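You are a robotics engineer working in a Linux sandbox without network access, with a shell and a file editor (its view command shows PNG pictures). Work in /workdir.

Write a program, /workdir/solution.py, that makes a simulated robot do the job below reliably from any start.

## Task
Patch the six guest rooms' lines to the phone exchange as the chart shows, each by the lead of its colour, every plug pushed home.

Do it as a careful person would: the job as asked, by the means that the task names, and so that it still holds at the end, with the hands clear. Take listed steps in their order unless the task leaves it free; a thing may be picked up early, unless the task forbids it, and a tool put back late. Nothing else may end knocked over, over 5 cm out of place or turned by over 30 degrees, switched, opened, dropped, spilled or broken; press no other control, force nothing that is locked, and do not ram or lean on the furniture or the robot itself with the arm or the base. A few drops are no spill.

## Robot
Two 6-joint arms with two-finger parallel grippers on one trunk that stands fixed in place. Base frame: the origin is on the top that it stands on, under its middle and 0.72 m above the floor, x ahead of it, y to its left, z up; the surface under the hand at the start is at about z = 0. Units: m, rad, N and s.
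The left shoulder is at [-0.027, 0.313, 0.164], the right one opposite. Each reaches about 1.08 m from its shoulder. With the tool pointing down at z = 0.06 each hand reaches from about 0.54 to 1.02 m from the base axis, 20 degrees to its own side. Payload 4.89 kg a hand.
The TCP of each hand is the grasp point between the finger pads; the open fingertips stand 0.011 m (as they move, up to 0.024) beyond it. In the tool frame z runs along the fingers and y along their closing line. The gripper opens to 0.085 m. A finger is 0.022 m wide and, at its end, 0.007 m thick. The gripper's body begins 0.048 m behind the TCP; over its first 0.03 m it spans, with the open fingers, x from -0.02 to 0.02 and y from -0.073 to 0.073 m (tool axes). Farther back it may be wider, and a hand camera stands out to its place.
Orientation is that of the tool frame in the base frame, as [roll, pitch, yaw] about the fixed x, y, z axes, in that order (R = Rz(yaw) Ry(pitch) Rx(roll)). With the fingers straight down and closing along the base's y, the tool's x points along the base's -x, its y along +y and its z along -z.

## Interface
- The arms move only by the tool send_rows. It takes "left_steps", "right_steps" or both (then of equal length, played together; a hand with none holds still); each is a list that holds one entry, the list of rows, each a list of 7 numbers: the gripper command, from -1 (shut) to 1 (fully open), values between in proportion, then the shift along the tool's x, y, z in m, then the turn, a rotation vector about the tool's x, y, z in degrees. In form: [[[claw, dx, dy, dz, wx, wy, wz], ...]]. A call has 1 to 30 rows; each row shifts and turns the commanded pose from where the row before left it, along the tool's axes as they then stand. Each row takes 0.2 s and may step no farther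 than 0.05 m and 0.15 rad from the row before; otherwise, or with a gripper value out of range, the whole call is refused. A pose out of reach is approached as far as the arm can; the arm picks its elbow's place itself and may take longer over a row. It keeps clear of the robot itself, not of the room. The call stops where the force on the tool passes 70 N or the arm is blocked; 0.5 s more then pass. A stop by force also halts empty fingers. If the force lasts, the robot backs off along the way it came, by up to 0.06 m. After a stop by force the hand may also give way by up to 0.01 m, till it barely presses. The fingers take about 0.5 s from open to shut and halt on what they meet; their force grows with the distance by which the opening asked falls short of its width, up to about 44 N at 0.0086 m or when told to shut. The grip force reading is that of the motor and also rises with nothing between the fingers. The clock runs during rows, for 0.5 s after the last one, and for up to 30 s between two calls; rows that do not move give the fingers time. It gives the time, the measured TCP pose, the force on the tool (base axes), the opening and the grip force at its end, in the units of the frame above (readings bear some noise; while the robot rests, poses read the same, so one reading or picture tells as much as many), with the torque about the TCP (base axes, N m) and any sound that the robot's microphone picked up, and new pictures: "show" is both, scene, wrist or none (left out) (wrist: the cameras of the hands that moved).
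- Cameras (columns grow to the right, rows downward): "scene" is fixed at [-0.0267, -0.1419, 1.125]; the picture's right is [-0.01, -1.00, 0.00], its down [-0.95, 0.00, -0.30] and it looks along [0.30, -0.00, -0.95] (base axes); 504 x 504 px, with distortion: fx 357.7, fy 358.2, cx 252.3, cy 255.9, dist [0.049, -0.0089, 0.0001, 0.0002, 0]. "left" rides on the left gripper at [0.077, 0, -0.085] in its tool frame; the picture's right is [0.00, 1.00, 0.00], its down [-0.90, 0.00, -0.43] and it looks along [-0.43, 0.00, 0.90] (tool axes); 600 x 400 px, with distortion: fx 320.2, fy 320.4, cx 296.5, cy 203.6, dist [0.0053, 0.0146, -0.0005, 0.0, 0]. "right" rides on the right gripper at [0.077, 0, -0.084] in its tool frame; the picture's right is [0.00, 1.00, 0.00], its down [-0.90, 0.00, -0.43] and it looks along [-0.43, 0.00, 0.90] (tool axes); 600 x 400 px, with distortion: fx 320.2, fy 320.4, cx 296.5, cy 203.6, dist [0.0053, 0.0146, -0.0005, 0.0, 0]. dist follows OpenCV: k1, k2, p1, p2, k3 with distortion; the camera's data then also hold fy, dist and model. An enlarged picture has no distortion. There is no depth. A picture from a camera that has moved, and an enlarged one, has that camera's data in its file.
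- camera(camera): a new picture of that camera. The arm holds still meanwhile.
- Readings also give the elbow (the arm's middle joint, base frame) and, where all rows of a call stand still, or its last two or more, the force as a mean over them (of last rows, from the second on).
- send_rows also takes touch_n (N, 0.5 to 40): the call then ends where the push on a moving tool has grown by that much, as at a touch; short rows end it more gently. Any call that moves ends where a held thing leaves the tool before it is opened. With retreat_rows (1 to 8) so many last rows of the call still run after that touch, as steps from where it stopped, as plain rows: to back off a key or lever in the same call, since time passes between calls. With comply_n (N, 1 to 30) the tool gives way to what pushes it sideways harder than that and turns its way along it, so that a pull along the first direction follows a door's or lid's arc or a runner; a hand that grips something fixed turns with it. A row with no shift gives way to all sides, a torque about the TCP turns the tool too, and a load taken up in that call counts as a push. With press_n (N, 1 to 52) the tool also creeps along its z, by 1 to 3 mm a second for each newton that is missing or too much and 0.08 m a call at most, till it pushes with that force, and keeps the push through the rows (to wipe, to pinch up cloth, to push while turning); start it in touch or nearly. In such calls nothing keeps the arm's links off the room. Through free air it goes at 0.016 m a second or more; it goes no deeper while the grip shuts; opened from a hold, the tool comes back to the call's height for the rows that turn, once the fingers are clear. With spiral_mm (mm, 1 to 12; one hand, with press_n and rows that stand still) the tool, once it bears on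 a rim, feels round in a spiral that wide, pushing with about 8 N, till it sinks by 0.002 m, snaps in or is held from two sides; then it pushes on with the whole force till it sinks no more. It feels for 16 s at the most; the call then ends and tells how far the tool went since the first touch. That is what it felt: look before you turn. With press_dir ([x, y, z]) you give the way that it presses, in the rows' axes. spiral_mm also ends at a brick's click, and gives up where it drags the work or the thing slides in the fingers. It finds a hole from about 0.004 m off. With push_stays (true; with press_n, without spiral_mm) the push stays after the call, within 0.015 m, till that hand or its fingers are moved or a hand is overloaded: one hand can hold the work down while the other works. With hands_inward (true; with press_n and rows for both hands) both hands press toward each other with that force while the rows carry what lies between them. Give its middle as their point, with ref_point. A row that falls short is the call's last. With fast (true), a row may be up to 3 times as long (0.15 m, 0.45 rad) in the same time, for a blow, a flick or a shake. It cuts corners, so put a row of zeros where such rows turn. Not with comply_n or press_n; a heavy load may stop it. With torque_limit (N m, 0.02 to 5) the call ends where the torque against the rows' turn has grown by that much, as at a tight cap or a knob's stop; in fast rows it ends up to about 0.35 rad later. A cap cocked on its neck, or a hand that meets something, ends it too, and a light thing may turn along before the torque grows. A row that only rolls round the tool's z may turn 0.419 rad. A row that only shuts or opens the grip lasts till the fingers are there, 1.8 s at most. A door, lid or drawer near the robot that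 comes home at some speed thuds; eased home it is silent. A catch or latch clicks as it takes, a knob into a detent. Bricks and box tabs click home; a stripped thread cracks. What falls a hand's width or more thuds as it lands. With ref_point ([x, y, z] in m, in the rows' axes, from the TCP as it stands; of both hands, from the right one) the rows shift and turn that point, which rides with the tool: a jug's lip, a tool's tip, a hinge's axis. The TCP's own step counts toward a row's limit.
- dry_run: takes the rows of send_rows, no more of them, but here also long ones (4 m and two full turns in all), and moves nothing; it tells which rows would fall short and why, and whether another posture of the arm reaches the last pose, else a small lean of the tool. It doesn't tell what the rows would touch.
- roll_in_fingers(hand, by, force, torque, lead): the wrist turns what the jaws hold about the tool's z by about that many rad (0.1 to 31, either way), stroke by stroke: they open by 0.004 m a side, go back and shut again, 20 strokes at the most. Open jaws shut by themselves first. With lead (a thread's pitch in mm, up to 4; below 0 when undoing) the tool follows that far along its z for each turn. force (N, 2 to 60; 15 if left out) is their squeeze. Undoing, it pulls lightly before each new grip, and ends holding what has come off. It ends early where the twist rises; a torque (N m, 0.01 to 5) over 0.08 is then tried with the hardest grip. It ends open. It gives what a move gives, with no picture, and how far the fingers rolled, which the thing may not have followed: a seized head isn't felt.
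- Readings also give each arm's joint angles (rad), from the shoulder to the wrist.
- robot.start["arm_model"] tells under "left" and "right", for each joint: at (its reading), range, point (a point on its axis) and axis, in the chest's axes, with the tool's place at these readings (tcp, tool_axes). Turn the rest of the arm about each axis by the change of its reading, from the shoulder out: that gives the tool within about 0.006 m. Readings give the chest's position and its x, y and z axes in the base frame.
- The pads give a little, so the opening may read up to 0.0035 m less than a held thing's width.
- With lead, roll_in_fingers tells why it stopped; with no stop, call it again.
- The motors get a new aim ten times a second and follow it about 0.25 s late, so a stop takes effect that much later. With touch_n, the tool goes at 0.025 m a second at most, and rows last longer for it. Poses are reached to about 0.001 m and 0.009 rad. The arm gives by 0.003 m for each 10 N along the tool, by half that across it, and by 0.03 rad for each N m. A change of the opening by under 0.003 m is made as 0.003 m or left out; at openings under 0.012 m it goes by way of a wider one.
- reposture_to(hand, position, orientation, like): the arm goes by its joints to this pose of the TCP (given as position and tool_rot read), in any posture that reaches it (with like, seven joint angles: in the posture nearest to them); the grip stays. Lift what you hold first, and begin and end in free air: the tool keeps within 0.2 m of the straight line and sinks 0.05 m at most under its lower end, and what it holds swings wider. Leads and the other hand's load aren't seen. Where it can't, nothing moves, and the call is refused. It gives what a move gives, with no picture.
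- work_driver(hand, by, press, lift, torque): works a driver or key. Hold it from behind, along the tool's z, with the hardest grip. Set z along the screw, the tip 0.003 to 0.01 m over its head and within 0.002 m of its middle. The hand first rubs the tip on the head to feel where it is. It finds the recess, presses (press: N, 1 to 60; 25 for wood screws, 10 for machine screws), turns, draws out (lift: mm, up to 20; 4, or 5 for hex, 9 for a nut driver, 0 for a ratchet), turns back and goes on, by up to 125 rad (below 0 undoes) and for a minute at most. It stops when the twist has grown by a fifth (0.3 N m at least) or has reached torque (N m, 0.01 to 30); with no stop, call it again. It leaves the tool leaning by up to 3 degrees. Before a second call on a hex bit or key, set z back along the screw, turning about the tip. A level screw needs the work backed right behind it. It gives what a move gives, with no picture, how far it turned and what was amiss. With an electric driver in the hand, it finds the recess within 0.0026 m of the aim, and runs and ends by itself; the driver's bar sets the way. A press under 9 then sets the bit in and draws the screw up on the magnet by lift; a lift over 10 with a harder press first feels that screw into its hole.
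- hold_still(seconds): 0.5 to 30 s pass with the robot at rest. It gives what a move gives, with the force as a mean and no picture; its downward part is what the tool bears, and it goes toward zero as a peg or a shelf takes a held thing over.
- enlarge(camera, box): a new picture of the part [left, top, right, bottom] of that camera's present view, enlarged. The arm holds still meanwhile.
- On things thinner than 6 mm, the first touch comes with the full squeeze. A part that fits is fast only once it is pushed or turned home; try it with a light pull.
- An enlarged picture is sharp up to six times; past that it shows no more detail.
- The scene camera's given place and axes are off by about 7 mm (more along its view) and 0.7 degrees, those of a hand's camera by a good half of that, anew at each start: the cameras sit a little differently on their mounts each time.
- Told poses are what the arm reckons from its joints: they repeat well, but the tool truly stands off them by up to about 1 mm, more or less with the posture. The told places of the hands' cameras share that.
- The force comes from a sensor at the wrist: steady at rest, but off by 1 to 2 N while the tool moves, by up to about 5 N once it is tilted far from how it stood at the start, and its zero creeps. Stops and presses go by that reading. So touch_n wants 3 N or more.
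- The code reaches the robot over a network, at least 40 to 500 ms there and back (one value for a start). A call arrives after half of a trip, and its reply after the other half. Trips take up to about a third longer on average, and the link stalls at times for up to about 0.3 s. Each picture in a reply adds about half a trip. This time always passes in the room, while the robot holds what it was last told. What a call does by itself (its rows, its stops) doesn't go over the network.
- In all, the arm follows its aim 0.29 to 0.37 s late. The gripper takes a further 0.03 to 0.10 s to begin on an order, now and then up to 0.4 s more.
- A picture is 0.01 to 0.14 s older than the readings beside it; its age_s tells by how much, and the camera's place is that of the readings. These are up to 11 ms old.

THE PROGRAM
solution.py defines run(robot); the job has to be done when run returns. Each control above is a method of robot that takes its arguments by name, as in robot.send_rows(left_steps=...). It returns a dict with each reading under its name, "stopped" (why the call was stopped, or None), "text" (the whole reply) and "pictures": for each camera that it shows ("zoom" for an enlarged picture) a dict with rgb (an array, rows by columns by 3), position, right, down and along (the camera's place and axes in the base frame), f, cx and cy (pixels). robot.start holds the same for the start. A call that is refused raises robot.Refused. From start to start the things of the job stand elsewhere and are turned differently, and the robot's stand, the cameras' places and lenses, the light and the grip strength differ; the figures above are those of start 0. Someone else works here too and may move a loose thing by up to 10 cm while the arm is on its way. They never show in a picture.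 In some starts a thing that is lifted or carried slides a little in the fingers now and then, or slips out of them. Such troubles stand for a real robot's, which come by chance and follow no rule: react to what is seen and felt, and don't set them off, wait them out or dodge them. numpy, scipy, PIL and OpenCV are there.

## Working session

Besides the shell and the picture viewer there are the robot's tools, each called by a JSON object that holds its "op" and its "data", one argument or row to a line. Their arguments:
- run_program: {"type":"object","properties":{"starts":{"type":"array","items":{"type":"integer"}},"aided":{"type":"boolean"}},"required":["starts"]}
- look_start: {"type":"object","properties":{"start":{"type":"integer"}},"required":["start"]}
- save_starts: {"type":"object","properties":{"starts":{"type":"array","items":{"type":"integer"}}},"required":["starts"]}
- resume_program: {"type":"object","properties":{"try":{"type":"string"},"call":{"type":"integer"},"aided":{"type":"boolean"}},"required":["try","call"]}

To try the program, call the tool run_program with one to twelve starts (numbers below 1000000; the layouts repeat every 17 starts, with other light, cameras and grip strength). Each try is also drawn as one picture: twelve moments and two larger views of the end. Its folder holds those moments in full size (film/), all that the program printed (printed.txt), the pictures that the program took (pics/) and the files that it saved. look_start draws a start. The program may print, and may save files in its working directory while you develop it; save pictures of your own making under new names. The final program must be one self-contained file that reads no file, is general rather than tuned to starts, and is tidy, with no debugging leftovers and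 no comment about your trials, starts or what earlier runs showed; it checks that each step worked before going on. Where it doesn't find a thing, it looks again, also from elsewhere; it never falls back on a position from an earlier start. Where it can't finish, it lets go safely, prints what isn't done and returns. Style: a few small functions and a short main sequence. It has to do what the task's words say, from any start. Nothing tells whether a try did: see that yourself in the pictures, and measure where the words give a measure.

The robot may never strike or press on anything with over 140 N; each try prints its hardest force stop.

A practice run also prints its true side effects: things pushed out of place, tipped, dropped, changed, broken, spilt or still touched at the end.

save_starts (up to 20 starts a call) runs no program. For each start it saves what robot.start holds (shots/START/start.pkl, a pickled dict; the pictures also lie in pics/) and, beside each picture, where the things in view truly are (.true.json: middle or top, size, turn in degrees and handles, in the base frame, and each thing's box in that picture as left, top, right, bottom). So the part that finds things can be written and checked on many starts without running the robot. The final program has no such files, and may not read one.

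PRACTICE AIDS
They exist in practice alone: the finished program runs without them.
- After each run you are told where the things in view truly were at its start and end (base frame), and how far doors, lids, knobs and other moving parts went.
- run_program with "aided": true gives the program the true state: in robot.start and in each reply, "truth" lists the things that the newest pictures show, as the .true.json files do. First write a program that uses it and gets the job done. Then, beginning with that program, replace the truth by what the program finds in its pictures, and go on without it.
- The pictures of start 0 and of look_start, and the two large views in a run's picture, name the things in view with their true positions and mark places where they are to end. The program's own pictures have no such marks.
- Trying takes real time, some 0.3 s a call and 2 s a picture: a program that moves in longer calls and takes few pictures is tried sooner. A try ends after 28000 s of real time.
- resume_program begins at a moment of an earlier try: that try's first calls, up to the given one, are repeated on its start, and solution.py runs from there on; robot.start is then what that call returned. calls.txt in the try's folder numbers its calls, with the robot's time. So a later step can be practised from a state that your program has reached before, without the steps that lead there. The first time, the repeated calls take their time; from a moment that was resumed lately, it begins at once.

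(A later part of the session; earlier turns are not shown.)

```bash
cd /workdir && sed -n 270,520p src/g_work.py
```

```text
    for lane, length in ((-0.16, 0.36), (-0.11, 0.36), (-0.11, 0.3), (-0.07, 0.3)):
        low = desk.in_lane(start, lane, CARRY_LEVEL)
        high = at_level(low, seat[2] + np.sqrt(max(0.01, length ** 2 - np.sum((low[:2] - seat[:2]) ** 2))))
        places = round_base(arm, [start, high, low, start])
        if arm.can_reach(*places):
            print('  draw', lane, length, high[2].round(2))  # DEV
            arm.go_or_return(*places, step=0.02, touch_n=GENTLE)
            return


def unhandiness(desk, spot, jack):
    """How hard it would be to take a plug from this spot straight to the jack, from 0 to 4."""
    frames = [(arm, spot @ grip) for arm, grip in desk.hands[jack]]
    costs = [np.clip(60 * max(0.275 - arm.radius(frame), arm.radius(frame) - 0.88), 0, 4) for arm, frame in frames]
    for cost, (arm, frame) in sorted(zip(costs, frames), key=lambda item: item[0]):
        if desk.room(arm, frame, WIDE_GAP) > 0.01 and desk.room(arm, frame @ HOVER @ HOVER, WIDE_GAP) > 0.01:
            return cost
    return 4


def free_spots(desk, plug, jack):
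    """Frames at which the plug could lie in the open, each with what speaks against it."""
    seats = desk.seats(plug.colour)
    others = [other for other in desk.overview.plugs if other.is_clear and apart(other.frame, plug.frame) > 0.012]
    twins = [other.frame[:3, 3] for other in others if other.colour == plug.colour]
    other_end = [*seats, *twins, plug.frame[:3, 3]][0]
    spans = [desk.local(desk.seats(colour))[:, 1] for colour in range(len(COLOURS)) if desk.seats(colour)]
    for x, y in itertools.product(np.arange(-0.16, 0.13, 0.02), np.arange(-0.42, 0.43, 0.03)):
        point = apply(desk.middle, (x, y, PLUG_LEVEL))
        aside = (point - other_end)[1] / 2 if seats else point[1] - plug.frame[1, 3]
        spot = pose(point, np.clip(np.degrees(np.arctan2(aside, max(0.12, x + 0.21))), -45, 45))
        around = apply(spot, block(np.arange(-40, 36, 5), np.arange(-30, 31, 3), [0]) * MM)
        room = clearance(around, [*desk.solids, *CAMERA_POLE, *(other.solid for other in others)])
        if room < 0.02 or min(np.linalg.norm(point[:2] - arm.base) for arm in desk.arms) < 0.14:
            continue
        labels, span = desk.overview.label_at(around), np.linalg.norm(point - other_end)
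        covered = 18 * np.mean(labels < BARE) - 14 * np.mean(labels == plug.colour) + 0.8 * np.mean(labels == HIDDEN)
        patched = sum(x < 0 and ys.min() - 0.02 < y < ys.max() + 0.02 for ys in spans)
        strain = max(0, span - 0.19) * (25 if seats else 3) + 10 * max(0, 0.1 - span)
        yield spot, (unhandiness(desk, spot, jack) + covered + 0.6 * patched + strain + 15 * max(0, 0.05 - room)
                     + desk.tries_near(spot, 0.04) + 2 * apart(spot, plug.frame))


def ways_to_lay(desk, grasp, jack):
    """Free spots, the best first, each with the roll at which to let go and the hand's place."""
    arm, gap = grasp.arm, BOOT_GAP if grasp.by_cord else WIDE_GAP
    rolls = {roll: 3 * (roll == desk.last_roll) for roll in grasp.rolls} or {0: 0, 20: 0.7, -20: 0.7}
    options = [(cost + rolls[roll], roll, spot) for spot, cost in free_spots(desk, grasp.plug, jack) for roll in rolls]
    offered = []
    for cost, roll, spot in sorted(options, key=lambda option: option[0]):
        frame = spot @ pose(pitch=NOSE_DOWN * bool(grasp.rolls), roll=roll) @ grasp.grip
        frame = shift(z=1 * MM) @ off_table(frame, gap) @ frame
        place = arm.place_for(frame)
        if (arm.radius(frame) > 0.24 and abs(place[3] - arm.aim[3]) < 200
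                and not any(roll == other_roll and apart(spot, other) < 0.04 for other, other_roll in offered)
                and all(has_room(desk, arm, shift(ahead) @ frame, WIDE_GAP) for ahead in (0, 0.015))):
            offered.append((spot, roll))
            arm.cost = cost  # DEV
            yield spot, roll, place


def lay_down(desk, grasp, jack):
    """Lay the plug where it can be taken anew; one that lay on its side is rolled over."""
    for spot, roll, place in itertools.islice(ways_to_lay(desk, grasp, jack), 20):
        if carry(desk, grasp, at_level(place, CARRY_LEVEL), [place]):
            print('  lay %.1f' % grasp.arm.cost, roll, (desk.local(spot[:3, 3]) * 1e3).round(), round(yaw_of(spot)))  # DEV
            lower(grasp.arm, place)
            let_go(grasp.arm)
            desk.last_seen[grasp.plug.colour] = spot[:3, 3]
            desk.last_roll = roll if grasp.rolls else desk.last_roll
            return
    raise Trouble("no free spot is in reach")


def set_down(desk):
    """Lower whatever a hand still holds until it rests, and let go."""
    for arm in desk.arms:
        if arm.gap == 0:
            if arm.read("finger_gap") > 1 * MM and arm.aim[2] > 0.02:
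                lower(arm, at_level(arm.aim, 0.012))
            let_go(arm)


# ---------------------------------------------------------------- plugging in

def aimed_grip(desk, grasp, jack):
    """Look how the plug really sits in the fingers; the grip by which to aim it, or None."""
    arm = grasp.arm
    expected = arm.frame @ inv(grasp.grip)
    arm.robot.tag = 'held'  # DEV
    score, x, z, pitch = fit_held_plug(arm.look(apply(expected, [(-0.034, 0, 0), (0.04, 0, 0)])), expected)
    arm.robot.note(grip=grasp.grip, colour=grasp.plug.colour)  # DEV
    print(f'  held {score:.2f} x {x / MM:.1f} z {z / MM:.1f} pitch {pitch:.1f} gap', arm.read("finger_gap"), arm.robot.error(Plug(grasp.plug.colour, expected, 0, None)))  # DEV
    nose = shift(NOSE_TIP - 3 * MM)
    for slant in np.clip([0, pitch / 2, pitch], -6, 6) if score > -0.45 else []:
        grip = nose @ pose(pitch=slant) @ inv(nose) @ inv(pose((x, 0, z), pitch=pitch)) @ grasp.grip
        if grip[2, 2] > 0.955 and desk.room(arm, jack.frame(arm) @ grip, FLAT) > 0.5 * MM and arm.can_reach(*jack.approach(arm, grip)):
            return grip
    return None


def push(arm, jack, grip, depth):
    """Aim the nose so deep into the jack; how deep it got and how hard it is pushed."""
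    arm.move(place_of(jack.frame(arm, depth) @ grip, arm.aim[3]), step=2 * MM)
    reached = (inv(jack.frame(arm, 0)) @ arm.frame @ inv(grip))[0, 3]
    print(f'    push {depth / MM:.1f} -> {reached / MM:.1f}', arm.read("ft_force"), arm.heard)  # DEV
    return reached, -arm.read("ft_force") @ jack.frame(arm)[:3, 0]


def push_home(arm, jack, grip):
    """Push harder and harder until the plug snaps in, then ease off."""
    arm.heard = ""
    for depth in (20 * MM, 24 * MM, 28 * MM):
        reached, _ = push(arm, jack, grip, depth)
        if "snap" in arm.heard or reached < 4 * MM:
            break
    push(arm, jack, grip, reached)
    return "snap" in arm.heard


def insert(arm, jack, grip):
    """Feel for the jack's mouth, and push the plug home where its nose goes in freely."""
    for y, z in np.array([(0, 0), (0, -1.7), (0, 1.7), (1.5, 0), (-1.5, 0), (0, -3.4), (0, 3.4)]) * MM:
        aimed = shift(0, y, z) @ grip
        _, idle = push(arm, jack, aimed, -3 * MM)
        if arm.read("finger_gap") < 12.5 * MM:
            break
        _, force = push(arm, jack, aimed, 6 * MM)
        if force - idle < 12 and push_home(arm, jack, aimed):
            print(f'  in at {y / MM:.1f} {z / MM:.1f}')  # DEV
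            return True
        push(arm, jack, aimed, -3 * MM)
    print('  NOT IN')  # DEV
    return False


def plug_in(desk, grasp, jack):
    """Take the held plug to its jack and push it home; tells whether this grasp allowed that."""
    arm = grasp.arm
    above, front = jack.approach(arm, grasp.grip)
    if not (grasp.fits_jack and ON_ITS_SIDE < arm.read("finger_gap") < FLAT and carry(desk, grasp, above, [front])):
        return False
    for seat in desk.seats(grasp.plug.colour) if grasp.plug.colour in desk.draped else []:
        draw_clear(desk, arm, seat)
    grip = aimed_grip(desk, grasp, jack)
    if grip is None:
        return False
    above, front = jack.approach(arm, grip)
    if arm.go(above) and lower(arm, front) and insert(arm, jack, grip):
        let_go(arm)
        return True
    rise(arm)
    return False


def connect(desk, jack):
    """Put a loose plug of the right colour into the jack, laying it down and taking it anew as needed."""
    colour, desk.tried, desk.on_side, desk.last_roll = desk.wanted[jack], [], [], 0
    for _ in range(12 if desk.hands[jack] else 0):
        if desk.arms[0].robot.moves > 650: break  # DEV
        plugs = []
        try:
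            print(f'{COLOURS[colour]} -> {jack}  call {desk.arms[0].robot.n} t {desk.arms[0].robot.state["time"]}')  # DEV
            plugs = loose_plugs(desk, colour)
            desk.overview = plugs[0].sight
            grasp = hover_over(desk, plugs, jack)
            take(desk, grasp)
            if plug_in(desk, grasp, jack):
                seat = jack.frame(grasp.arm)[:3, 3]
                trail = grasp.plug.frame[:3, 3] - seat
                desk.last_seen[colour] = seat + trail * min(1, 0.22 / np.linalg.norm(trail)) - [0.03, 0, 0]
                desk.seat(jack)
                return True
            lay_down(desk, grasp, jack)
        except Trouble as trouble:
            print(f"Trying the {COLOURS[colour]} lead for {jack} again: {trouble}.")
            desk.tried += [plug.frame for plug in plugs]
            set_down(desk)
    return False


def patch(desk, colour):
    """Connect a lead's two ends, first at the box on whose side it lies."""
    side = desk.local(desk.last_seen.get(colour, desk.middle[:3, 3]))[1]
    jacks = [jack for jack in ALL_JACKS if desk.wanted[jack] == colour and jack not in desk.seated]
    all(connect(desk, jack) for jack in (jacks if side > 0 else jacks[::-1]))


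def press_again(desk, jack, depth):
    """Take hold of a plug that sits only so deep in its jack, and push it home."""
    for arm, grip in desk.hands[jack]:
        desk.use(arm)
        arm.gap = NARROW_GAP
        above, around = jack.approach(arm, grip, depth)
        if desk.travel(arm, above, [around]):
            if lower(arm, around):
                arm.set_gap(0)
                push_home(arm, jack, grip)
                arm.set_gap(NARROW_GAP)
            rise(arm)
            return


def inspect(desk):
    """Look at the jacks from straight above; how deep the plug sits in each that has its colour."""
    depths = {}
    for box in (GUESTS, EXCHANGE):
        sight = desk.survey(apply(desk.arms[0].boxes[box], (-2 * MM, 0, 0)), 0.095, 0.3, STRAIGHT_DOWN)
        arm = next(iter(desk.working))
        for jack in [jack for jack in ALL_JACKS if jack.box == box]:
            seat = jack.frame(arm)
            if sight and sight.view.shows(apply(seat, [*BODY, *BOOT])).all():
                plug = sight.fit_plug(desk.wanted[jack], seat[:3, 3], [yaw_of(seat)])
                x, y, _ = (inv(seat) @ plug.frame)[:3, 3]
                print('inspect', jack, COLOURS[plug.colour], round(plug.score, 2), round(x / MM, 1), round(y / MM, 1))  # DEV
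                if plug.score > (0.15 if jack in desk.seated else 0.65) and abs(y) < 5 * MM:
                    depths[jack] = HOME + x
            elif jack in desk.seated:
                depths[jack] = HOME
    return depths


def check_jacks(desk):
    """Push in any plug that stands out, and note which jacks are served."""
    for jack, depth in (depths := inspect(desk)).items():
        if depth < HOME - 2 * MM or jack not in desk.seated:
            print('PRESS AGAIN', jack, depth)  # DEV
            press_again(desk, jack, min(depth, HOME))
    desk.seated.clear()
    for jack in depths:
        desk.seat(jack)


def run(robot):
    robot = Tap(robot)  # DEV
    desk = Desk(robot)
    robot.desk = desk  # DEV
    get_to_know(desk)
    order = order_leads(desk)
    for _ in range(2):
        for colour in order:
            patch(desk, colour)
        check_jacks(desk)
        if len(desk.seated) == len(ALL_JACKS) or robot.moves > 650:
            break
    desk.survey(apply(desk.middle, (-0.06, 0, 0)), 0.17)  # DEV
    for arm in list(desk.working):
        desk.park(arm)
    print('LEFT', [str(j) for j in ALL_JACKS if j not in desk.seated], robot.n, robot.state['time'])  # DEV
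```

```bash
cd /workdir && cat src/e_leads.py src/e_leadz_held.py src/dev_log.py; cat lg.py; cat devlib.py
```

```text
# ---------------------------------------------------------------- seeing the leads

def block(xs, ys, zs):
    return grid(xs, ys, zs).reshape(-1, 3)


class Solid:
    """A convex obstacle; a coloured one could be mistaken for a lead."""

    def __init__(self, corners, coloured=True):
        hull = ConvexHull(corners)
        self.planes, self.coloured = hull.equations, coloured
        self.points = np.linspace(corners[hull.simplices], corners[np.roll(hull.simplices, 1, 1)], 12).reshape(-1, 3)

    def distance(self, points):
        return (points @ self.planes[:, :3].T + self.planes[:, 3]).max(-1)


def box_solid(box):
    return Solid(apply(box, block([0, BOX_DEPTH], [-BOX_WIDTH / 2 - MM, BOX_WIDTH / 2 + MM], [0, BOX_HEIGHT])), False)


def chart_solid(chart):
    """The chart with a margin above and the space behind it."""
    sides = [-CHART_WIDTH / 2 - 4 * MM, CHART_WIDTH / 2 + 4 * MM]
    sheet = apply(SHEET, block([-4 * MM, CHART_LENGTH + 0.02], sides, [0]))
    return Solid(apply(chart, [*sheet, *block([CHART_DEPTH], sides, [0, sheet[:, 2].max()])]))


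def link_solid(start, end, radius):
    ball = block(*[[-1, -0.4, 0.4, 1]] * 3)
    ball = radius * ball / np.linalg.norm(ball, axis=1, keepdims=True)
    return Solid(np.vstack([start + ball, end + ball]))


def fill_hull(image, pixels, value):
    hull = cv2.convexHull(np.round(np.clip(pixels, -2e4, 2e4) * 16).astype(np.int32))
    return cv2.fillConvexPoly(image, hull, value, cv2.LINE_8, 4)


def ring(x, radius):
    angles = np.radians(np.arange(0, 360, 30))
    return np.column_stack([np.full(12, x), radius * np.cos(angles), radius * np.sin(angles)])


# A plug's frame lies on its axis where the fingers hold it; x points to its nose.
NOSE_TIP, HOME, PLUG_LEVEL = 27.5 * MM, 13 * MM, 7 * MM
BODY = np.vstack([block([-9.3, 14.5], [-7.5, 7.5], [-6, 6]), block([-8.3, 13.5], [-6.5, 6.5], [-7, 7])]) * MM
NOSE = block([14.5, 27.5], [-5.9, 5.9], [-4, 4]) * MM
BOOT = np.vstack([ring(-9, 4.2), ring(-20, 2.8)]) * MM
STUB = np.vstack([ring(-20, 1.8), ring(-28, 1.8)]) * MM

# Tints are log(red / green) and log(green / blue), less those of the table.
COLOURS = list(INKS)
RED, YELLOW, GREEN, BLUE, PURPLE, WHITE, CARTON, BARE, HIDDEN = range(9)
TINTS = {(0.8, -0.08): RED, (0.48, -0.16): RED, (0.02, 0.7): YELLOW, (-0.65, 0.28): GREEN, (-0.45, 0.08): GREEN,
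         (-0.45, -0.7): BLUE, (0.33, -0.78): PURPLE, (0.25, -0.55): PURPLE, (0.15, 0.31): CARTON,
         (0, 0): BARE, (0.05, 0.12): BARE, (-0.1, -0.2): BARE, (-0.42, -0.32): BARE}


def tints(rgb):
    return -np.diff(np.log(rgb + 10), axis=-1)


class Sight:
    """A view in which each pixel is labelled as a lead's colour, carton, bare or hidden."""

    def __init__(self, view, table_tint, solids):
        self.view, self.scale = view, view.focal[0] / view.frame[2, 3]
        rgb = cv2.GaussianBlur(view.rgb, (0, 0), 0.8)
        nearest = cdist((tints(rgb) - table_tint).reshape(-1, 2), list(TINTS)).argmin(1)
        labels = np.uint8(list(TINTS.values()))[nearest].reshape(rgb.shape[:2])
        for solid in solids:
            ahead = solid.points[apply(inv(view.frame), solid.points)[:, 2] > 0.02]
            if len(ahead):
                covered = fill_hull(0 * labels, view.project(ahead), 1) > 0
                labels[covered & (solid.coloured | (labels >= WHITE))] = HIDDEN
        plain = (labels == BARE) & ~ndimage.binary_dilation(labels < WHITE, iterations=3)
        whiteness = self.whiteness(rgb, plain) * plain
        blue = rgb[..., 2]
        bright = (whiteness > np.where(blue > 235, 0.2, 0.36)) & (blue > np.percentile(blue, 40))
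        labels[ndimage.binary_propagation(bright, mask=whiteness > 0.2)] = WHITE
        cores, rims = (cv2.morphologyEx(np.uint8(labels == CARTON), cv2.MORPH_OPEN, self.disc(width)) for width in (0.02, 0.004))
        cartons = rims & cv2.dilate(cores, self.disc(0.03))
        labels[labels == CARTON] = BARE
        for outline in cv2.findContours(cartons, cv2.RETR_EXTERNAL, cv2.CHAIN_APPROX_SIMPLE)[0]:
            labels[(fill_hull(0 * cartons, outline[:, 0], 1) > 0) & (labels >= WHITE)] = CARTON
        self.labels = labels
        self.plugs = [plug for colour in range(len(COLOURS)) for plug in self.find_plugs(colour)]

    def disc(self, width):
        return cv2.getStructuringElement(cv2.MORPH_ELLIPSE, (int(width * self.scale) | 1,) * 2)

    def whiteness(self, rgb, plain):
        """How much brighter and less tan each pixel is than the plain pixels around it."""
        value = np.log(rgb + 10) @ np.float32([-0.6, 0, 1])
        step = max(1, int(2.5 * MM * self.scale))
        nearest = ndimage.distance_transform_edt(~plain[::step, ::step], return_indices=True)[1]
        around = ndimage.median_filter(value[::step, ::step][tuple(nearest)], 25, mode="nearest")
        return value - cv2.resize(around, value.shape[::-1])

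    def label_at(self, points):
        pixels = np.clip(np.round(self.view.project(points)), 0, self.view.size - 1).astype(int)
        return np.where(self.view.shows(points), self.labels[pixels[..., 1], pixels[..., 0]], HIDDEN)

    def missing_cord(self, colour, frame):
        """The share of the stretch behind a plug in which no thin cord shows."""
        behind = self.label_at(apply(frame, grid(np.arange(-42, -25, 4), np.arange(-14, 15), [-2])[:, :, 0] * MM))
        widths = np.sum(behind == colour, axis=1)
        excused = np.any(behind == HIDDEN, axis=1) & (colour != WHITE)
        return np.mean((widths > 9) | (widths == 0) & ~excused)

    def fit_plug(self, colour, spot, yaws=range(0, 360, 15)):
        """The plug outline that best covers the colour near a spot: score and frame."""
        cell, half, room = 0.6 * MM, 62, 20
        steps = np.arange(-half - room, half + room + 1) * cell
        area = spot + grid(steps, steps, [0])[:, :, 0]
        labels = self.label_at(area)
        evidence = np.float32(np.where(labels == colour, 1, np.where(labels < BARE, 0, -1)))
        evidence[labels == HIDDEN] = -0.3

        def match(yaw):
            frame = pose(spot, yaw)
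            body, boot, stub, nose = [
                fill_hull(np.zeros((2 * half + 1,) * 2, np.uint8), half + (self.view.at_height(
                    self.view.project(apply(frame, part)), spot[2]) - spot)[:, 1::-1] / cell, 1)
                for part in (BODY, BOOT, STUB, NOSE)]
            inside = body | boot | stub
            halo = (cv2.dilate(body | boot, np.ones((11, 11))) > inside) * np.where(nose, colour != WHITE, 1)
            template = np.float32(inside / inside.sum() - halo / halo.sum()) / 2
            score, at = peak(cv2.matchTemplate(evidence, template, cv2.TM_CCORR))
            frame = shift(*(at - room) * cell) @ frame
            return score - 0.3 * self.missing_cord(colour, frame), yaw, frame

        best = max(map(match, yaws), key=lambda item: item[0])
        best = max(map(match, best[1] + np.arange(-10, 11, 2)), key=lambda item: item[0])
        return Plug(colour, best[2], best[0], self)

    def find_plugs(self, colour):
        """Whatever looks at all like a plug of this colour."""
        cover = cv2.GaussianBlur(np.float32(self.labels == colour), (0, 0), 4 * MM * self.scale)
        blobs, count = ndimage.label((cover > 0.55) & (cover == cv2.dilate(cover, self.disc(0.012))))
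        found = [self.fit_plug(colour, self.view.at_height((column, row), PLUG_LEVEL))
                 for row, column in ndimage.maximum_position(cover, blobs, range(1, count + 1))]
        found += [self.fit_plug(colour, apply(plug.frame, (0, side * 0.02, 0))) for plug in found for side in (1, -1)
                  if plug.score > 0.5 and self.label_at(apply(plug.frame, (0, side * 0.016, 0))) == colour]
        return [plug for plug in found if plug.score > 0.35
                and not any(other.score > plug.score and apart(plug.frame, other.frame) < 0.012 for other in found)]

    def find_cord(self, colour):
        """Frames on the table wherever a lead's cord runs straight, with x along it."""
        points = self.view.at_height(np.argwhere(self.labels == colour)[::2, ::-1], 2 * MM)[:, :2]
        for point in points[np.unique(np.round(points / 0.012), axis=0, return_index=True)[1]]:
            near = points[np.linalg.norm(points - point, axis=1) < 0.014]
            spreads, axes = np.linalg.eigh(np.cov(near.T, bias=True))
            if (0.7 * MM) ** 2 < spreads[0] < (1.9 * MM) ** 2 and spreads[1] > (7 * MM) ** 2:
                yield pose((*near.mean(0), 0), np.degrees(np.arctan2(axes[1, 1], axes[0, 1])))

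    def breaks(self, colour):
        """How often a lead passes under another one."""
        mask = np.uint8(self.labels == colour)
        pieces, count = ndimage.label(mask, np.ones((3, 3)))
        long = [max(mask[area].shape) > 0.02 * self.scale for area in ndimage.find_objects(pieces)]
        joined = cv2.dilate(np.uint8([False, *long])[pieces], self.disc(0.016))
        return sum(long) - ndimage.label(joined)[1]


@dataclass(eq=False)
class Plug:
    colour: int
    frame: np.ndarray
    score: float
    sight: Sight

    def in_view(self):
        return bool(self.sight.view.shows(apply(self.frame, [*BODY, *BOOT])).all())

    @property
    def is_clear(self):
        return bool(self.score > 0.58 and self.in_view)

    def solid(self):
        return Solid(apply(self.frame, [*NOSE, *BODY, *BOOT]))


# ---------------------------------------------------------------- seeing a plug in the fingers

def both_sides(*edges):
    return [np.multiply(edge, [1, side, 1]) for edge in edges for side in (1, -1)]


NOSE_EDGES = both_sides([(26.6, 0, 4), (26.6, 5, 4)], [(19, 5.87, 4), (26, 5.87, 4)])
EDGES_FROM_BEHIND = NOSE_EDGES + both_sides(
    [(14.5, 0, 6.6), (14.5, 5, 6.6)], [(-8.1, 4.1, -6.6), (-8.1, 5.8, -6.6)], [(-19, 2.9, 0), (-15, 3.4, 0)])
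EDGES_FROM_AHEAD = NOSE_EDGES + both_sides(
    [(14.7, 0, 4), (14.7, 5, 4)], [(26.6, 0, -4), (26.6, 5, -4)], [(-8.1, 4, 6.6), (-8.1, 5.8, 6.6)])


def fit_held_plug(view, expected):
    """How well a plug's edges show near the expected frame, and its shift along x and z and pitch from there."""
    ends = np.array(EDGES_FROM_BEHIND if (inv(expected) @ view.frame)[0, 3] < 0 else EDGES_FROM_AHEAD) * MM
    x, y, z = np.linspace(ends[:, 0], ends[:, 1], 8).T
    lengthwise = ends[:, 0, 0] != ends[:, 1, 0]

    def contrast(moves, blur):
        dx, dy, dz, pitch = (moves * [MM, MM, MM, np.pi / 180]).T[..., None, None]
        points = [dx + x * np.cos(pitch) + z * np.sin(pitch), dy + y, dz + z * np.cos(pitch) - x * np.sin(pitch)]
        pixels = view.project(apply(expected, np.stack(points, -1))).reshape(len(moves), -1, 2)
        slopes = np.gradient(cv2.GaussianBlur(np.sqrt(view.rgb), (0, 0), blur) * blur, axis=(0, 1))
        down, across = (np.linalg.norm(sample(slope, pixels).reshape(-1, *x.shape, 3).mean(2), axis=2) for slope in slopes)
        return np.log(0.03 + np.where(lengthwise, across, down)).mean(1)

    def search(around, steps, counts, blur):
        tries = grid(*[step * np.arange(-count, count + 1) for step, count in zip(steps, counts)]).reshape(-1, 4)
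        moves = around + tries
        scores = contrast(moves, blur) - 0.1 * np.linalg.norm(moves / [3, 2, 3, 6], axis=1)
        return scores.max(), moves[scores.argmax()]

    _, move = search(0, (0.5, 1, 1, 2), (14, 1, 7, 10), 3.5)
    _, move = search(move, (0.25, 0.2, 0.5, 0.7), (12, 3, 6, 5), 1.8)
    score, move = search(move, (0.1, 0.1, 0.2, 0.3), (12, 2, 5, 5), 1.3)
    return score, move[0] * MM, move[2] * MM, move[3]


import pickle, time, builtins
_out = open('out.txt', 'w')
np.set_printoptions(precision=4, suppress=True, linewidth=200)
def print(*a, **k):
    builtins.print(*a, **k, file=_out, flush=True)
class Tap:
    """Dev wrapper: logs calls and pictures."""
    def __init__(s, robot):
        s.r = robot; s.start = robot.start; s.Refused = robot.Refused; s.n = s.moves = 0; s.tag = ''; s.state = {k: v for k, v in robot.start.items() if k not in ('pictures', 'text')}
        s.f = open('log.pkl', 'wb'); s.truth = robot.start.get('truth'); s.desk = None; s.dry = open('dry.txt', 'w')
    def note(s, **k):
        if s.f.tell() > 30e6 and 'pic' in k: s.f = open(f'log{s.n:05d}.pkl', 'wb')
        pickle.dump(dict(n=s.n, tag=s.tag, **k), s.f); s.f.flush()
    def error(s, plug):
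        T = [t for t in s.truth or [] if COLOURS[plug.colour]+' phone' in t['name'] and 'yaw' in t]
        if not T: return ''
        t = min(T, key=lambda t: np.linalg.norm(t['centre'] - plug.frame[:3, 3]))
        return 'true ' + str((apply(inv(plug.frame), t['centre'])*1e3 - [4.8, 0, 0]).round(1)) + f" {t.get('tilt')}"
    def __getattr__(s, name):
        fn = getattr(s.r, name)
        def call(**k):
            o = fn(**k); s.n += 1; s.moves += name != 'dry_run'
            if 'time' in o: s.state = {a: v for a, v in o.items() if a not in ('pictures', 'text', 'truth')}
            if name in ('camera', 'enlarge'):
                p = dict(list(o['pictures'].values())[0]); s.truth = o.get('truth')
                p['rgb'] = cv2.imencode('.png', p['rgb'])[1]; x = {}
                if s.desk:
                    a = s.desk.arms[k['camera'] == 'right']
                    x = dict(mount=a.mount, boxes=a.boxes, tint=a.table_tint, hand=a.frame)
                s.note(pic=p, side=k['camera'], state=s.state, truth=o.get('truth'), **x); s.tag = ''
            elif name == 'dry_run':
                if 'fall short' in o['text']: builtins.print(s.n, o['text'][:230], file=s.dry, flush=True)
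            else:
                if o['stopped'] or 'out of reach' in o['text']:
                    print('   !!', s.n, [l[:200] for l in o['text'].split('\n') if 'stopped' in l or 'out of reach' in l])
                for l in o['text'].split('\n'):
                    if 'heard' in l and l.strip() != 'heard: snap': print('   !!', s.n, l)
            return o
        return call
import sys,re,glob
# condensed log: only attempts that were not plain successes (or all with -a)
full='-a' in sys.argv
for a in [x for x in sys.argv[1:] if x[0]!='-']:
  for d in sorted(glob.glob('runs/%03d_start%s'%(int(a.split('_')[0]),(a.split('_')+['*'])[1])),key=lambda d:int(d.split('start')[1])):
    T=open(d+'/out.txt').read(); print('==',d)
    parts=re.split(r'\n(?=\w+ -> )',T)
    for l in parts[0].split('\n'):
        if '!!' in l or '-r' in sys.argv and l.startswith('reach'): print(l[:170])
    for p in parts[1:]:
        L=[re.sub(' +',' ',l.strip()) for l in p.split('\n') if not l.startswith(('    push','inspect')) and l.strip()]
        s=' | '.join(L)
        s=re.sub(r'the force on the tool changed by as much[^|]*','touch ',s); s=re.sub(r'\(the readings are[^|]*','',s); s=re.sub(r'Trying the .*? again: ','T: ',s)
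        s=re.sub(r'\["?\'?stopped in row \d+ \(\w+ hand\): ','',s).replace('exchange ','').replace('room ','').replace('. ',' ').replace('.]',']').replace('[ ','[').replace('grasp ','').replace('score ','')
        s=re.sub(r' t [\d.]+','',s).replace(' -> ','>').replace(' call ','@')
        plain='in at 0.0 0.0' in s and '!!' not in s and 'T:' not in s
        if full or not plain: print(s[:420])
        elif 'LEFT' in s: print(s[s.index('LEFT'):])
import glob,pickle,sys,time,re
for f in sorted(glob.glob('/workdir/src/[a-z]_*.py')): exec(compile(open(f).read(),f,'exec'))
from mont import mont
np.set_printoptions(precision=2,suppress=True,linewidth=220)
def load(run,tags=None):
    out=[]
    for name in sorted(glob.glob((run if '/' in run else 'runs/'+run)+'/log*.pkl')):
        f=open(name,'rb')
        while True:
            try: l=pickle.load(f)
            except EOFError: break
            if 'pic' in l:
                if tags and not l['tag'].startswith(tags): continue
                l['pic']['rgb']=cv2.imdecode(l['pic']['rgb'],1)
            elif out and out[-1]['n']==l['n']:
                l.pop('tag'); out[-1].update(l); continue
            else: continue
            out.append(l)
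    return out
def pics(run,tags=None): return [l for l in load(run,tags) if 'pic' in l]
def show(L,out='v/a.png',cols=5,w=390): mont([l['pic']['rgb'] for l in L],out,cols,w,w*2//3,[f"{l['n']} {l['side']} {l['tag']}" for l in L])
PAL=np.array([(255,0,0),(255,220,0),(0,200,0),(0,80,255),(170,0,220),(255,255,255),(160,90,20),(70,70,70),(0,0,0)],np.uint8)
def draw_plug(im,v,F,col=(0,255,255)):
    for part in (BODY,NOSE,BOOT):
        cv2.polylines(im,[cv2.convexHull(np.round(v.project(apply(F,part))*16).astype(np.int32))],True,col,1,cv2.LINE_AA,4)
def sight_of(l):
    sol=[]
    for pl,pt,*c in l['solids']:
        q=Solid.__new__(Solid); q.planes,q.points,q.coloured=pl,pt.astype(float),(c[0] if c else len(sol)>1); sol.append(q)
    return Sight(View(l['pic'],l['mount']),l['tint'],sol)
def annotated(l):
    if l['tag'] not in('survey','hover') or l['tint'] is None: return [l['pic']['rgb']]
    S=sight_of(l); im=S.view.rgb.astype(np.uint8)
    for p in S.plugs:
        draw_plug(im,S.view,p.frame); cv2.putText(im,f'{COLOURS[p.colour][0]}{p.score:.2f}',tuple(S.view.project(p.frame[:3,3]).astype(int)+15),0,.6,(0,255,255),2)
    return [im,PAL[S.labels]]
_so=sight_of
def sight_of(l):
    sol=[]
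    for pl,pt,*c in l['solids']:
        q=Solid.__new__(Solid); q.planes,q.points,q.coloured=pl,pt.astype(float),(c[0] if c else len(sol)>1); sol.append(q)
    if sum(not q.coloured for q in sol)<3:
        class A: gap=l['state'][l['side']+'_finger_gap']; frame=l['hand']
        sol+=[*CAMERA_POLE,*finger_solids(A)]
    return Sight(View(l['pic'],l['mount']),l['tint'],sol)
def desk_at(run,n):
    """Desk rebuilt from a log at picture n (dry runs always pass)."""
    L=pics(run); l=[x for x in L if x['n']>=n and 'solids' in x][0]
    st=pickle.load(open('shots/0/start.pkl','rb'))
    class Fake:
        Refused=KeyError; start=st; tag=''; n=0; state={'time':0}
        def camera(s,camera): return {'pictures':{camera:st['pictures'][camera]}}
        def dry_run(s,**k): return {'text':''}
        def note(s,**k): pass
    desk=Desk(Fake())
    for a in desk.arms: a.boxes=l['boxes']; a.reply=l['state']; a.table_tint=l['tint']; a.aim=a.place_for(a.frame)
    desk.middle=l['boxes'][0]@shift(y=-BOX_SPACING/2); desk.solids=[]
    for pl,pt,c in l['solids'][:3]:
        q=Solid.__new__(Solid); q.planes,q.points,q.coloured=pl,pt.astype(float),c; desk.solids.append(q)
    arm=desk.arms[l['side']=='right']; desk.working={arm}; arm.gap=l['state'][l['side']+'_finger_gap']
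    desk.wanted={Jack(b,k):c for c,ks in enumerate([(0,1),(1,0),(2,4),(3,2),(5,3),(4,5)]) for b,k in enumerate(ks)}
    T=open('runs/'+run+'/out.txt').read()
    for m in re.finditer(r"reach (\w+) (\[.*\])",T):
        for j,s in zip(ALL_JACKS,eval(m.group(2))): desk.hands[j]+=[(desk.arms[m.group(1)=='right'],JACK_GRIPS[int(i)]) for i in s]
    for p in re.split(r'\n(?=\w+ -> )',T)[1:]:
        m=re.match(r'\w+ -> (\w+ \w+)  call (\d+)',p)
        if int(m.group(2))<l['n']-12 and ' in at' in p: desk.seat([j for j in ALL_JACKS if str(j)==m.group(1)][0])
    S=sight_of(l); desk.overview=S
    return desk,S,l
```

```bash
cd /workdir && python3 lg.py 21 | cut -c1-330
```

```text
== runs/021_start11
blue>114@334 | left relay 0.87 [218 321 7] [0 0 0] 0.02 true [-0.4 -0.5 -0 ] 90 | took 0.0148 32.1 | lay 1.0 0 [100 330 7] 2 | !! 349 touch 
blue>114@351 | right direct 0.79 [98 326 7] [2 0 10] 0.02 true [-0.6 -0.3 -0 ] 89 | !! 394 touch | T: something is in the way of the fingers.
blue>114@395 | right direct 0.79 [95 325 8] [3 7 10] 0.02 true [-0.4 0 -0 ] 89 | !! 456 touch | T: something is in the way of the fingers.
blue>114@457 | left cord 0.78 [72 324 6] [1 12 0] 0.018000000000000002 true [-0.7 -0.1 -0 ] 89 | took 0.006 29.6 | lay 1.5 0 [20 420 7] 23
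blue>114@489 | left relay 0.86 [117 350 7] [-2 0 0] 0.026000000000000002 true [-0.1 -0.7 -0 ] 90 | took 0.0148 31.9 | lay 2.5 0 [-140 -0 7] -45
blue>114@510 | !! 512 heard: thud | right direct 0.87 [-156 -3 7] [-79 15 0] 0.026000000000000002 true [-1.8 -0.3 1 ] 90 | took 0.014 32.0 | T: the plug lies on its side.
blue>114@540 | T: no hand fits around the lead.
blue>114@624 | right cord 0.73 [-24 262 6] [131 -12 -0] 0.018000000000000002 true [-2.5 0.4 4 ] 79 | took 0.0072 32.0 | lay 2.2 0 [-80 -60 7] -45
blue>C@794 | left direct 0.74 [-179 -20 7] [-92 0 0] 0.026000000000000002 true [-2.4 0.3 3 ] 90 | took 0.0204 31.4 | T: the lead did not come up in the fingers.
blue>C@816 | left direct 0.73 [-179 -16 7] [-94 7 0] 0.026000000000000002 true [-2 1.1 3 ] 90 | took 0.0208 31.9 | T: the lead did not come up in the fingers.
blue>C@840 | left cord 0.72 [-180 2 3] [-88 0 0] 0.018000000000000002 true [-3.2 -0.1 3 ] 90 | took 0.0081 32.1 | lay 0.8 0 [-120 -0 7] -22
blue>C@890 | right direct 0.84 [-126 -8 7] [-41 0 0] 0.026000000000000002 true [-2.9 -0.9 3 ] 90 | took 0.014 32.0 | T: the plug lies on its side.
blue>C@905 | left boot 0.86 [-141 8 8] [-45 0 20] 0.016 true [-1.9 -0.6 3 ] 90 | took 0.0081 31.5 | !! 931 touch | T: the lead caught or slipped on the way | !! 934 touch 
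blue>C@936 | left direct 0.86 [-185 22 7] [-6 0 0] 0.026000000000000002 true [-1.4 0.4 1 ] 90 | took 0.014 31.7 | T: the plug lies on its side.
blue>C@955 | left boot 0.75 [-207 23 8] [-4 0 20] 0.016 true [-1.1 -1 1 ] 90 | took 0.0075 31.2 | lay 2.7 -58 [80 300 7] 19
blue>C@975 | T: the left arm did not get out of the way.
blue>C@1015 | T: the left arm did not get out of the way.
blue>C@1055 | T: the left arm did not get out of the way.
blue>C@1095 | T: the left arm did not get out of the way.
blue>C@1135 | T: the left arm did not get out of the way.
yellow>112@1175 | T: the left arm did not get out of the way.
yellow>112@1206 | T: the left arm did not get out of the way.
yellow>112@1237 | T: the left arm did not get out of the way.
== runs/021_start17
   !! 9 ['left hand out of reach, approached as far as the arm can: row 2 (row 2: the arm would meet the other arm; short by 0.014 m and 0.0 rad)']
red>111@424 | right relay 0.92 [51 -329 8] [-41 25 0] 0.02 true [-0.3 1.2 2 ] 82 | took 0.0151 37.2 | lay 2.6 0 [-120 -90 7] -7
red>111@452 | right direct 0.78 [-99 -96 7] [30 7 0] 0.026000000000000002 true [-2.5 1.6 9 ] 57 | took 0.0151 37.3 | held 0.19 x -5.2 z -1.2 pitch 10.3 gap 0.0151 true [-7.6 0.7 1.5] 72 | NOT IN | lay 1.7 -20 [-120 -150 7] -20
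red>111@536 | left direct 0.89 [-136 -142 7] [-64 0 0] 0.026000000000000002 true [-3.5 0.1 6 ] 63 | took 0.0149 37.7 | draw -0.16 0.36 0.22 | held -0.38 x 8.3 z -6.9 pitch 12.3 gap 0.0149 true [-4.4 -0.2 6.9] 63 | NOT IN | lay 0.1 0 [-100 -210 7] -32
red>111@613 | left direct 0.82 [-100 -204 7] [-58 0 0] 0.026000000000000002 true [-4.2 0.8 10 ] 51 | took 0.0149 38.3 | draw -0.16 0.36 0.22 | held -0.53 x 4.2 z 0.0 pitch 15.5 gap 0.0149 true [-4.6 0.2 10.6] 51 | lay 0.7 0 [-80 -240 7] -35
red>111@640 | left direct 0.79 [-81 -231 7] [-56 0 0] 0.026000000000000002 true [-5.2 2.6 11 ] 47 | took 0.0149 37.8 | draw -0.16 0.36 0.22 | held -0.58 x 4.7 z -4.0 pitch 15.7 gap 0.0149 true [-4.7 0.3 11.9] 47 | lay 1.0 0 [-100 -270 7] -41
red>111@670 | left direct 0.71 [-107 -253 7] [-62 0 -10] 0.02 true [-4.6 4.9 12 ] 42 | took 0.018 37.0 | T: the lead did not come up in the fingers.
red>111@714 | left direct 0.73 [-109 -250 8] [-63 7 -10] 0.02 true [-4.4 4.5 12 ] 42 | took 0.0149 37.8 | draw -0.16 0.36 0.22 | held -0.50 x 0.9 z -1.8 pitch 2.4 gap 0.0149 true [-4.8 0 14 ] 40 | lay 1.2 0 [-100 -180 7] -26
red>111@772 | left direct 0.71 [-105 -184 7] [-13 0 0] 0.02 true [-1.6 4.7 15 ] 27 | !! 787 touch | T: something is in the way of the fingers.
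red>111@788 | T: the plug is no longer there.
red>111@800 | left direct 0.65 [-100 -172 7] [-47 7 0] 0.026000000000000002 true [-4.4 0.4 13 ] 36 | took 0.0149 37.7 | draw -0.16 0.36 0.22 | held -0.44 x 1.1 z 0.1 pitch 1.5 gap 0.0149 true [-5.6 1 13 ] 36 | NOT IN | lay 1.4 0 [-60 -270 7] -35
red>111@891 | left direct 0.64 [-63 -267 7] [-38 0 0] 0.026000000000000002 true [-5.7 0.1 16 ] 26 | took 0.0192 37.7 | T: the lead did not come up in the fingers.
red>111@911 | T: the plug is no longer there.
white>F@925 | right direct 0.93 [21 -456 7] [-32 7 -0] 0.02 true [0.1 0.6 -0 ] 90 | took 0.0151 37.3 | held 0.16 x -1.3 z 0.8 pitch -4.0 gap 0.0149 true [-0.1 0.6 -0 ] 90 | in at 0.0 1.7
green>113@1005 | right relay 0.84 [18 -262 11] [-2 25 11] 0.02 true [0.5 -0 1 ] 90 | took 0.0139 37.6 | T: the plug lies on its side.
green>113@1017 | right boot 0.78 [-5 -260 8] [-7 0 20] 0.016 true [-1.4 -1 2 ] 90 | took 0.0077 37.9 | lay 0.9 -58 [-60 -360 7] -32
green>113@1033 | !! 1036 heard: thud | right direct 0.91 [-25 -360 7] [-54 7 0] 0.026000000000000002 true [-0.5 1.3 1 ] 90 | took 0.0139 37.3 | T: the plug lies on its side.
green>113@1054 | right boot 0.83 [-36 -345 8] [-52 0 -20] 0.016 true [-0.4 0.2 1 ] 90 | took 0.0077 37.1 | lay 0.1 58 [40 -330 7] -18
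green>113@1071 | right direct 0.91 [33 -322 7] [-21 0 0] 0.026000000000000002 true [0.1 0.4 1 ] 89 | took 0.0139 37.7 | T: the plug lies on its side.
green>113@1083 | right boot 0.85 [13 -315 8] [-19 0 20] 0.016 true [-0.3 -0.4 1 ] 89 | took 0.0077 37.8 | lay 0.9 -58 [-100 -240 7] -16
green>113@1099 | left direct 0.73 [-70 -233 7] [-47 0 0] 0.02 true [-1.3 -0.5 9 ] 59 | took 0.0192 38.0 | T: the lead did not come up in the fingers.
green>113@1114 | left direct 0.74 [-63 -236 7] [-56 0 0] 0.02 true [-3.9 0.5 7 ] 66 | took 0.0199 37.6 | T: the lead did not come up in the fingers.
green>113@1132 | left direct 0.69 [-61 -237 7] [-60 7 0] 0.026000000000000002 true [-5.2 1 6 ] 73 | took 0.0199 38.0 | T: the lead did not come up in the fingers.
green>113@1169 | left cord 0.53 [-87 -206 3] [119 0 0] 0.018000000000000002 true [46.7 -70.1 6 ] 73 | !! 1262 touch | T: something is in the way of the fingers | PRESS AGAIN F 0.008894580359002858 | LEFT ['111', '113'] 1291 2501.2
== runs/021_start19
LEFT [] 550 1028.7
== runs/021_start20
LEFT [] 545 1118.4
== runs/021_start21
   !! 9 ['left hand out of reach, approached as far as the arm can: row 3 (row 3: the arm would meet the other arm; short by 0.034 m and 0.0 rad)']
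purple>116@339 | left direct 0.66 [-80 207 7] [69 0 0] 0.026000000000000002 | !! 354 touch | T: something is in the way of the fingers.
purple>116@355 | left direct 0.72 [-82 204 7] [69 7 0] 0.026000000000000002 | !! 364 touch | T: something is in the way of the fingers.
purple>116@365 | left cord 0.67 [-91 176 3] [68 0 0] 0.018000000000000002 | took 0.0029 32.7 | lay 0.3 0 [-40 330 7] 35
LEFT [] 590 1025.8
== runs/021_start22
yellow>A@315 | left relay 0.87 [129 372 10] [19 38 0] 0.02 true [-0.8 -0.3 -0 ] 90 | took 0.0148 40.4 | lay 1.1 0 [-40 360 7] 28
yellow>A@331 | left direct 0.86 [-23 363 7] [73 7 0] 0.026000000000000002 true [-1.8 -0.1 4 ] 85 | took 0.014 40.6 | T: the plug lies on its side.
yellow>A@351 | left boot 0.74 [-26 344 8] [73 0 20] 0.016 true [-4.3 -2.4 5 ] 93 | took 0.0084 40.9 | lay 1.4 -58 [-60 390 7] 36
yellow>A@367 | T: the left arm did not get out of the way.
yellow>A@407 | T: the left arm did not get out of the way.
yellow>A@447 | T: the left arm did not get out of the way.
yellow>A@487 | T: the left arm did not get out of the way.
yellow>A@527 | T: the left arm did not get out of the way.
yellow>A@567 | T: the left arm did not get out of the way.
yellow>A@607 | T: the left arm did not get out of the way.
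yellow>A@647 | T: the left arm did not get out of the way.
yellow>A@687 | T: the left arm did not get out of the way.
blue>114@727 | T: the left arm did not get out of the way.
blue>114@763 | T: the left arm did not get out of the way.
blue>114@799 | T: the left arm did not get out of the way.
blue>114@835 | T: the left arm did not get out of the way.
blue>114@871 | T: the left arm did not get out of the way.
blue>114@907 | T: the left arm did not get out of the way.
blue>114@943 | T: the left arm did not get out of the way.
blue>114@979 | T: the left arm did not get out of the way.
blue>114@1015 | T: the left arm did not get out of the way.
blue>114@1051 | T: the left arm did not get out of the way.
blue>114@1087 | T: the left arm did not get out of the way.
blue>114@1123 | T: the left arm did not get out of the way.
white>F@1159 | T: the left arm did not get out of the way.
white>F@1167 | T: the left arm did not get out of the way.
white>F@1175 | T: the left arm did not get out of the way.
white>F@1183 | T: the left arm did not get out of the way.
white>F@1191 | T: the left arm did not get out of the way.
white>F@1199 | T: the left arm did not get out of the way.
white>F@1207 | T: the left arm did not get out of the way.
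white>F@1215 | T: the left arm did not get out of the way.
white>F@1223 | T: the left arm did not get out of the way.
white>F@1231 | T: the left arm did not get out of the way.
white>F@1239 | T: the left arm did not get out of the way.
white>F@1247 | T: the left arm did not get out of the way.
== runs/021_start23
purple>D@264 | right cord 0.78 [-54 198 3] [35 0 0] 0.018000000000000002 true [0.6 -1 1 ] 90 | took 0.0024 35.4 | lay 0.6 0 [-100 120 7] 22
yellow>A@388 | left direct 0.93 [4 358 7] [45 0 0] 0.026000000000000002 true [0.2 -0.4 -0 ] 90 | took 0.015 34.5 | held 1.02 x -0.6 z -0.2 pitch 0.0 gap 0.0147 true [-0.3 -0.9 0.8] 90 | in at 0.0 -1.7
LEFT [] 575 1283.6
== runs/021_start24
   !! 9 ['left hand out of reach, approached as far as the arm can: row 2 (row 2: the arm would meet the other arm; short by 0.012 m and 0.0 rad)']
red>B@433 | right direct 0.93 [99 -344 7] [4 0 0] 0.02 true [-0 -0.3 -0 ] 90 | took 0.0153 29.5 | !! 444 the held thing left the tool; the commanded pose is now the measured one'] | !! 447 touch | T: the lead did not come up in the fingers.
red>111@475 | right direct 0.90 [-16 -302 7] [-51 7 -0] 0.026000000000000002 true [-1.1 0.1 1 ] 90 | took 0.0139 30.5 | T: the plug lies on its side.
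red>111@495 | left boot 0.85 [-27 -286 7] [-51 0 0] 0.016 true [-0.7 -1.1 1 ] 90 | took 0.0071 29.9 | lay 3.2 -58 [-100 120 7] 37 | !! 515 ["left hand out of reach, approached as far as the arm can: row 3 (row 3: the arm would meet the robot's body; short by 0.005 m and 0.0 rad)"] | !! 516 ["left hand out of reach, approached as
red>111@516 | left direct 0.89 [-101 111 7] [66 0 0] 0.026000000000000002 true [-1.4 0.9 1 ] 85 | took 0.016 29.0 | !! 527 touch | !! 530 touch | T: the lead did not come up in the fingers.
red>111@534 | left direct 0.95 [-104 100 7] [66 15 0] 0.026000000000000002 true [-1.1 -0.2 1 ] 84 | took 0.0065 29.2 | T: the lead did not come up in the fingers.
white>F@595 | right direct 0.93 [1 -437 7] [-6 7 0] 0.02 true [0.1 0.1 -0 ] 90 | took 0.015 30.3 | held 0.35 x -1.6 z 1.2 pitch -2.7 gap 0.015 true [-0.4 0.3 -0.1] 91 | in at 0.0 3.4
LEFT [] 687 1163.3
== runs/021_start27
red>111@511 | right relay 0.92 [17 -264 8] [-41 25 0] 0.026000000000000002 true [-0.3 0.4 0 ] 90 | took 0.0149 40.3 | lay 1.3 0 [-100 -240 7] -37
LEFT [] 568 987.9
== runs/021_start30
red>111@446 | right cord 0.00 [9 -282 6] [-19 12 0] 0.018000000000000002 true [-1.7 0.6 -0 ] 90 | took 0.0032 36.5 | lay 1.4 0 [-80 -240 7] -33
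red>111@462 | right relay 0.90 [-74 -257 8] [-49 25 0] 0.02 true [-0.5 -0.1 -0 ] 89 | took 0.0153 37.1 | lay 1.6 0 [-160 -150 7] -18
LEFT [] 572 1208.5
== runs/021_start31
   !! 9 ['left hand out of reach, approached as far as the arm can: row 2 (row 2: the arm would meet the other arm; short by 0.019 m and 0.0 rad)']
green>113@459 | left cord 0.00 [-123 -157 3] [-27 0 0] 0.018000000000000002 true [-0.3 1.3 -0 ] 90 | took 0.0025 37.9 | !! 476 touch | !! 480 touch | T: the lead did not come up in the fingers.
green>113@484 | left cord 0.00 [-117 -134 3] [-41 0 0] 0.018000000000000002 true [-0.6 0 -0 ] 90 | took 0.0031 37.4 | lay 0.5 0 [60 -300 7] -13
green>113@525 | left cord 0.00 [-65 -286 3] [44 0 0] 0.018000000000000002 true [-3.7 -0.1 -0 ] 90 | took 0.0012 37.6 | lay 0.4 0 [60 -300 7] -13
green>113@567 | left cord 0.00 [-48 -302 6] [77 12 -0] 0.018000000000000002 true [-4.6 -0.4 -0 ] 90 | took 0.0019 37.3 | lay 0.9 -20 [40 -330 7] -18
green>113@607 | left direct 0.76 [-36 -240 7] [47 0 0] 0.02 true [0.1 0 -0 ] 90 | !! 639 touch | T: something is in the way of the fingers.
green>113@640 | right cord 0.00 [-40 -324 6] [97 -12 -0] 0.018000000000000002 true [-4.7 -0.4 -0 ] 90 | took 0.0028 38.0 | !! 675 touch | !! 680 touch | T: the lead did not come up in the fingers.
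green>113@684 | left direct 0.67 [-23 -245 7] [-144 7 0] 0.026000000000000002 true [-3.9 0.3 -0 ] 90 | took 0.0149 38.3 | held -0.80 x 7.3 z -5.9 pitch 9.3 gap 0.0149 true [-4.1 -0.4 -2.2] 96 | lay 0.9 -20 [-100 -240 7] -16
green>113@712 | left direct 0.64 [-84 -244 7] [-24 0 0] 0.026000000000000002 true [4.1 -1.9 6 ] 103 | took 0.0205 38.3 | T: the lead did not come up in the fingers.
green>113@736 | left direct 0.67 [-90 -239 7] [-32 0 0] 0.026000000000000002 true [-3.1 0.8 6 ] 103 | took 0.0205 38.6 | T: the lead did not come up in the fingers.
green>113@758 | left cord 0.00 [-81 -286 6] [-155 -12 0] 0.018000000000000002 true [-67.5 33.7 6 ] 103 | took 0.0028 37.5 | lay 1.5 0 [120 -300 7] -11
green>113@879 | right cord 0.79 [49 -291 3] [25 0 0] 0.018000000000000002 true [0.6 1.4 3 ] 90 | took 0.0025 37.8 | lay 0.5 0 [60 -330 7] -16
green>113@905 | right direct 0.67 [46 -282 7] [92 0 0] 0.026000000000000002 true [-2.5 -1.2 6 ] 104 | took 0.0205 37.5 | T: the lead did not come up in the fingers.
green>113@975 | right direct 0.72 [9 -287 7] [68 0 0] 0.026000000000000002 true [-2.4 -1.3 6 ] 101 | took 0.0201 37.7 | T: the lead did not come up in the fingers.
green>113@987 | right direct 0.71 [8 -290 7] [71 7 0] 0.026000000000000002 true [-2.7 -0.4 6 ] 103 | took 0.0205 37.9 | T: the lead did not come up in the fingers.
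green>113@999 | right cord 0.00 [-87 -335 10] [-76 38 0] 0.018000000000000002 true [-95.1 54.5 6 ] 103 | took 0.0025 37.7 | !! 1170 touch | !! 1175 touch | T: the lead did not come up in the fingers.
green>113@1179 | left direct 0.70 [-17 -282 7] [77 0 0] 0.026000000000000002 true [-2.7 0.3 6 ] 101 | took 0.0201 37.7 | T: the lead did not come up in the fingers.
green>113@1199 | left direct 0.72 [-18 -286 7] [73 7 0] 0.026000000000000002 true [-2.3 1.3 6 ] 103 | took 0.0205 38.4 | T: the lead did not come up in the fingers.
green>113@1227 | right cord 0.00 [-56 -312 6] [150 -12 0] 0.018000000000000002 true [-51.4 -46.4 6 ] 103 | took 0.0028 37.3 | lay 0.8 0 [120 -300 7] -11 | LEFT ['113'] 1315 2586.4
== runs/021_start32
purple>D@345 | left relay 0.86 [-20 246 10] [51 38 -0] 0.02 | took 0.0151 27.9 | lay 1.7 0 [-120 150 7] 28
LEFT [] 554 954.8
```

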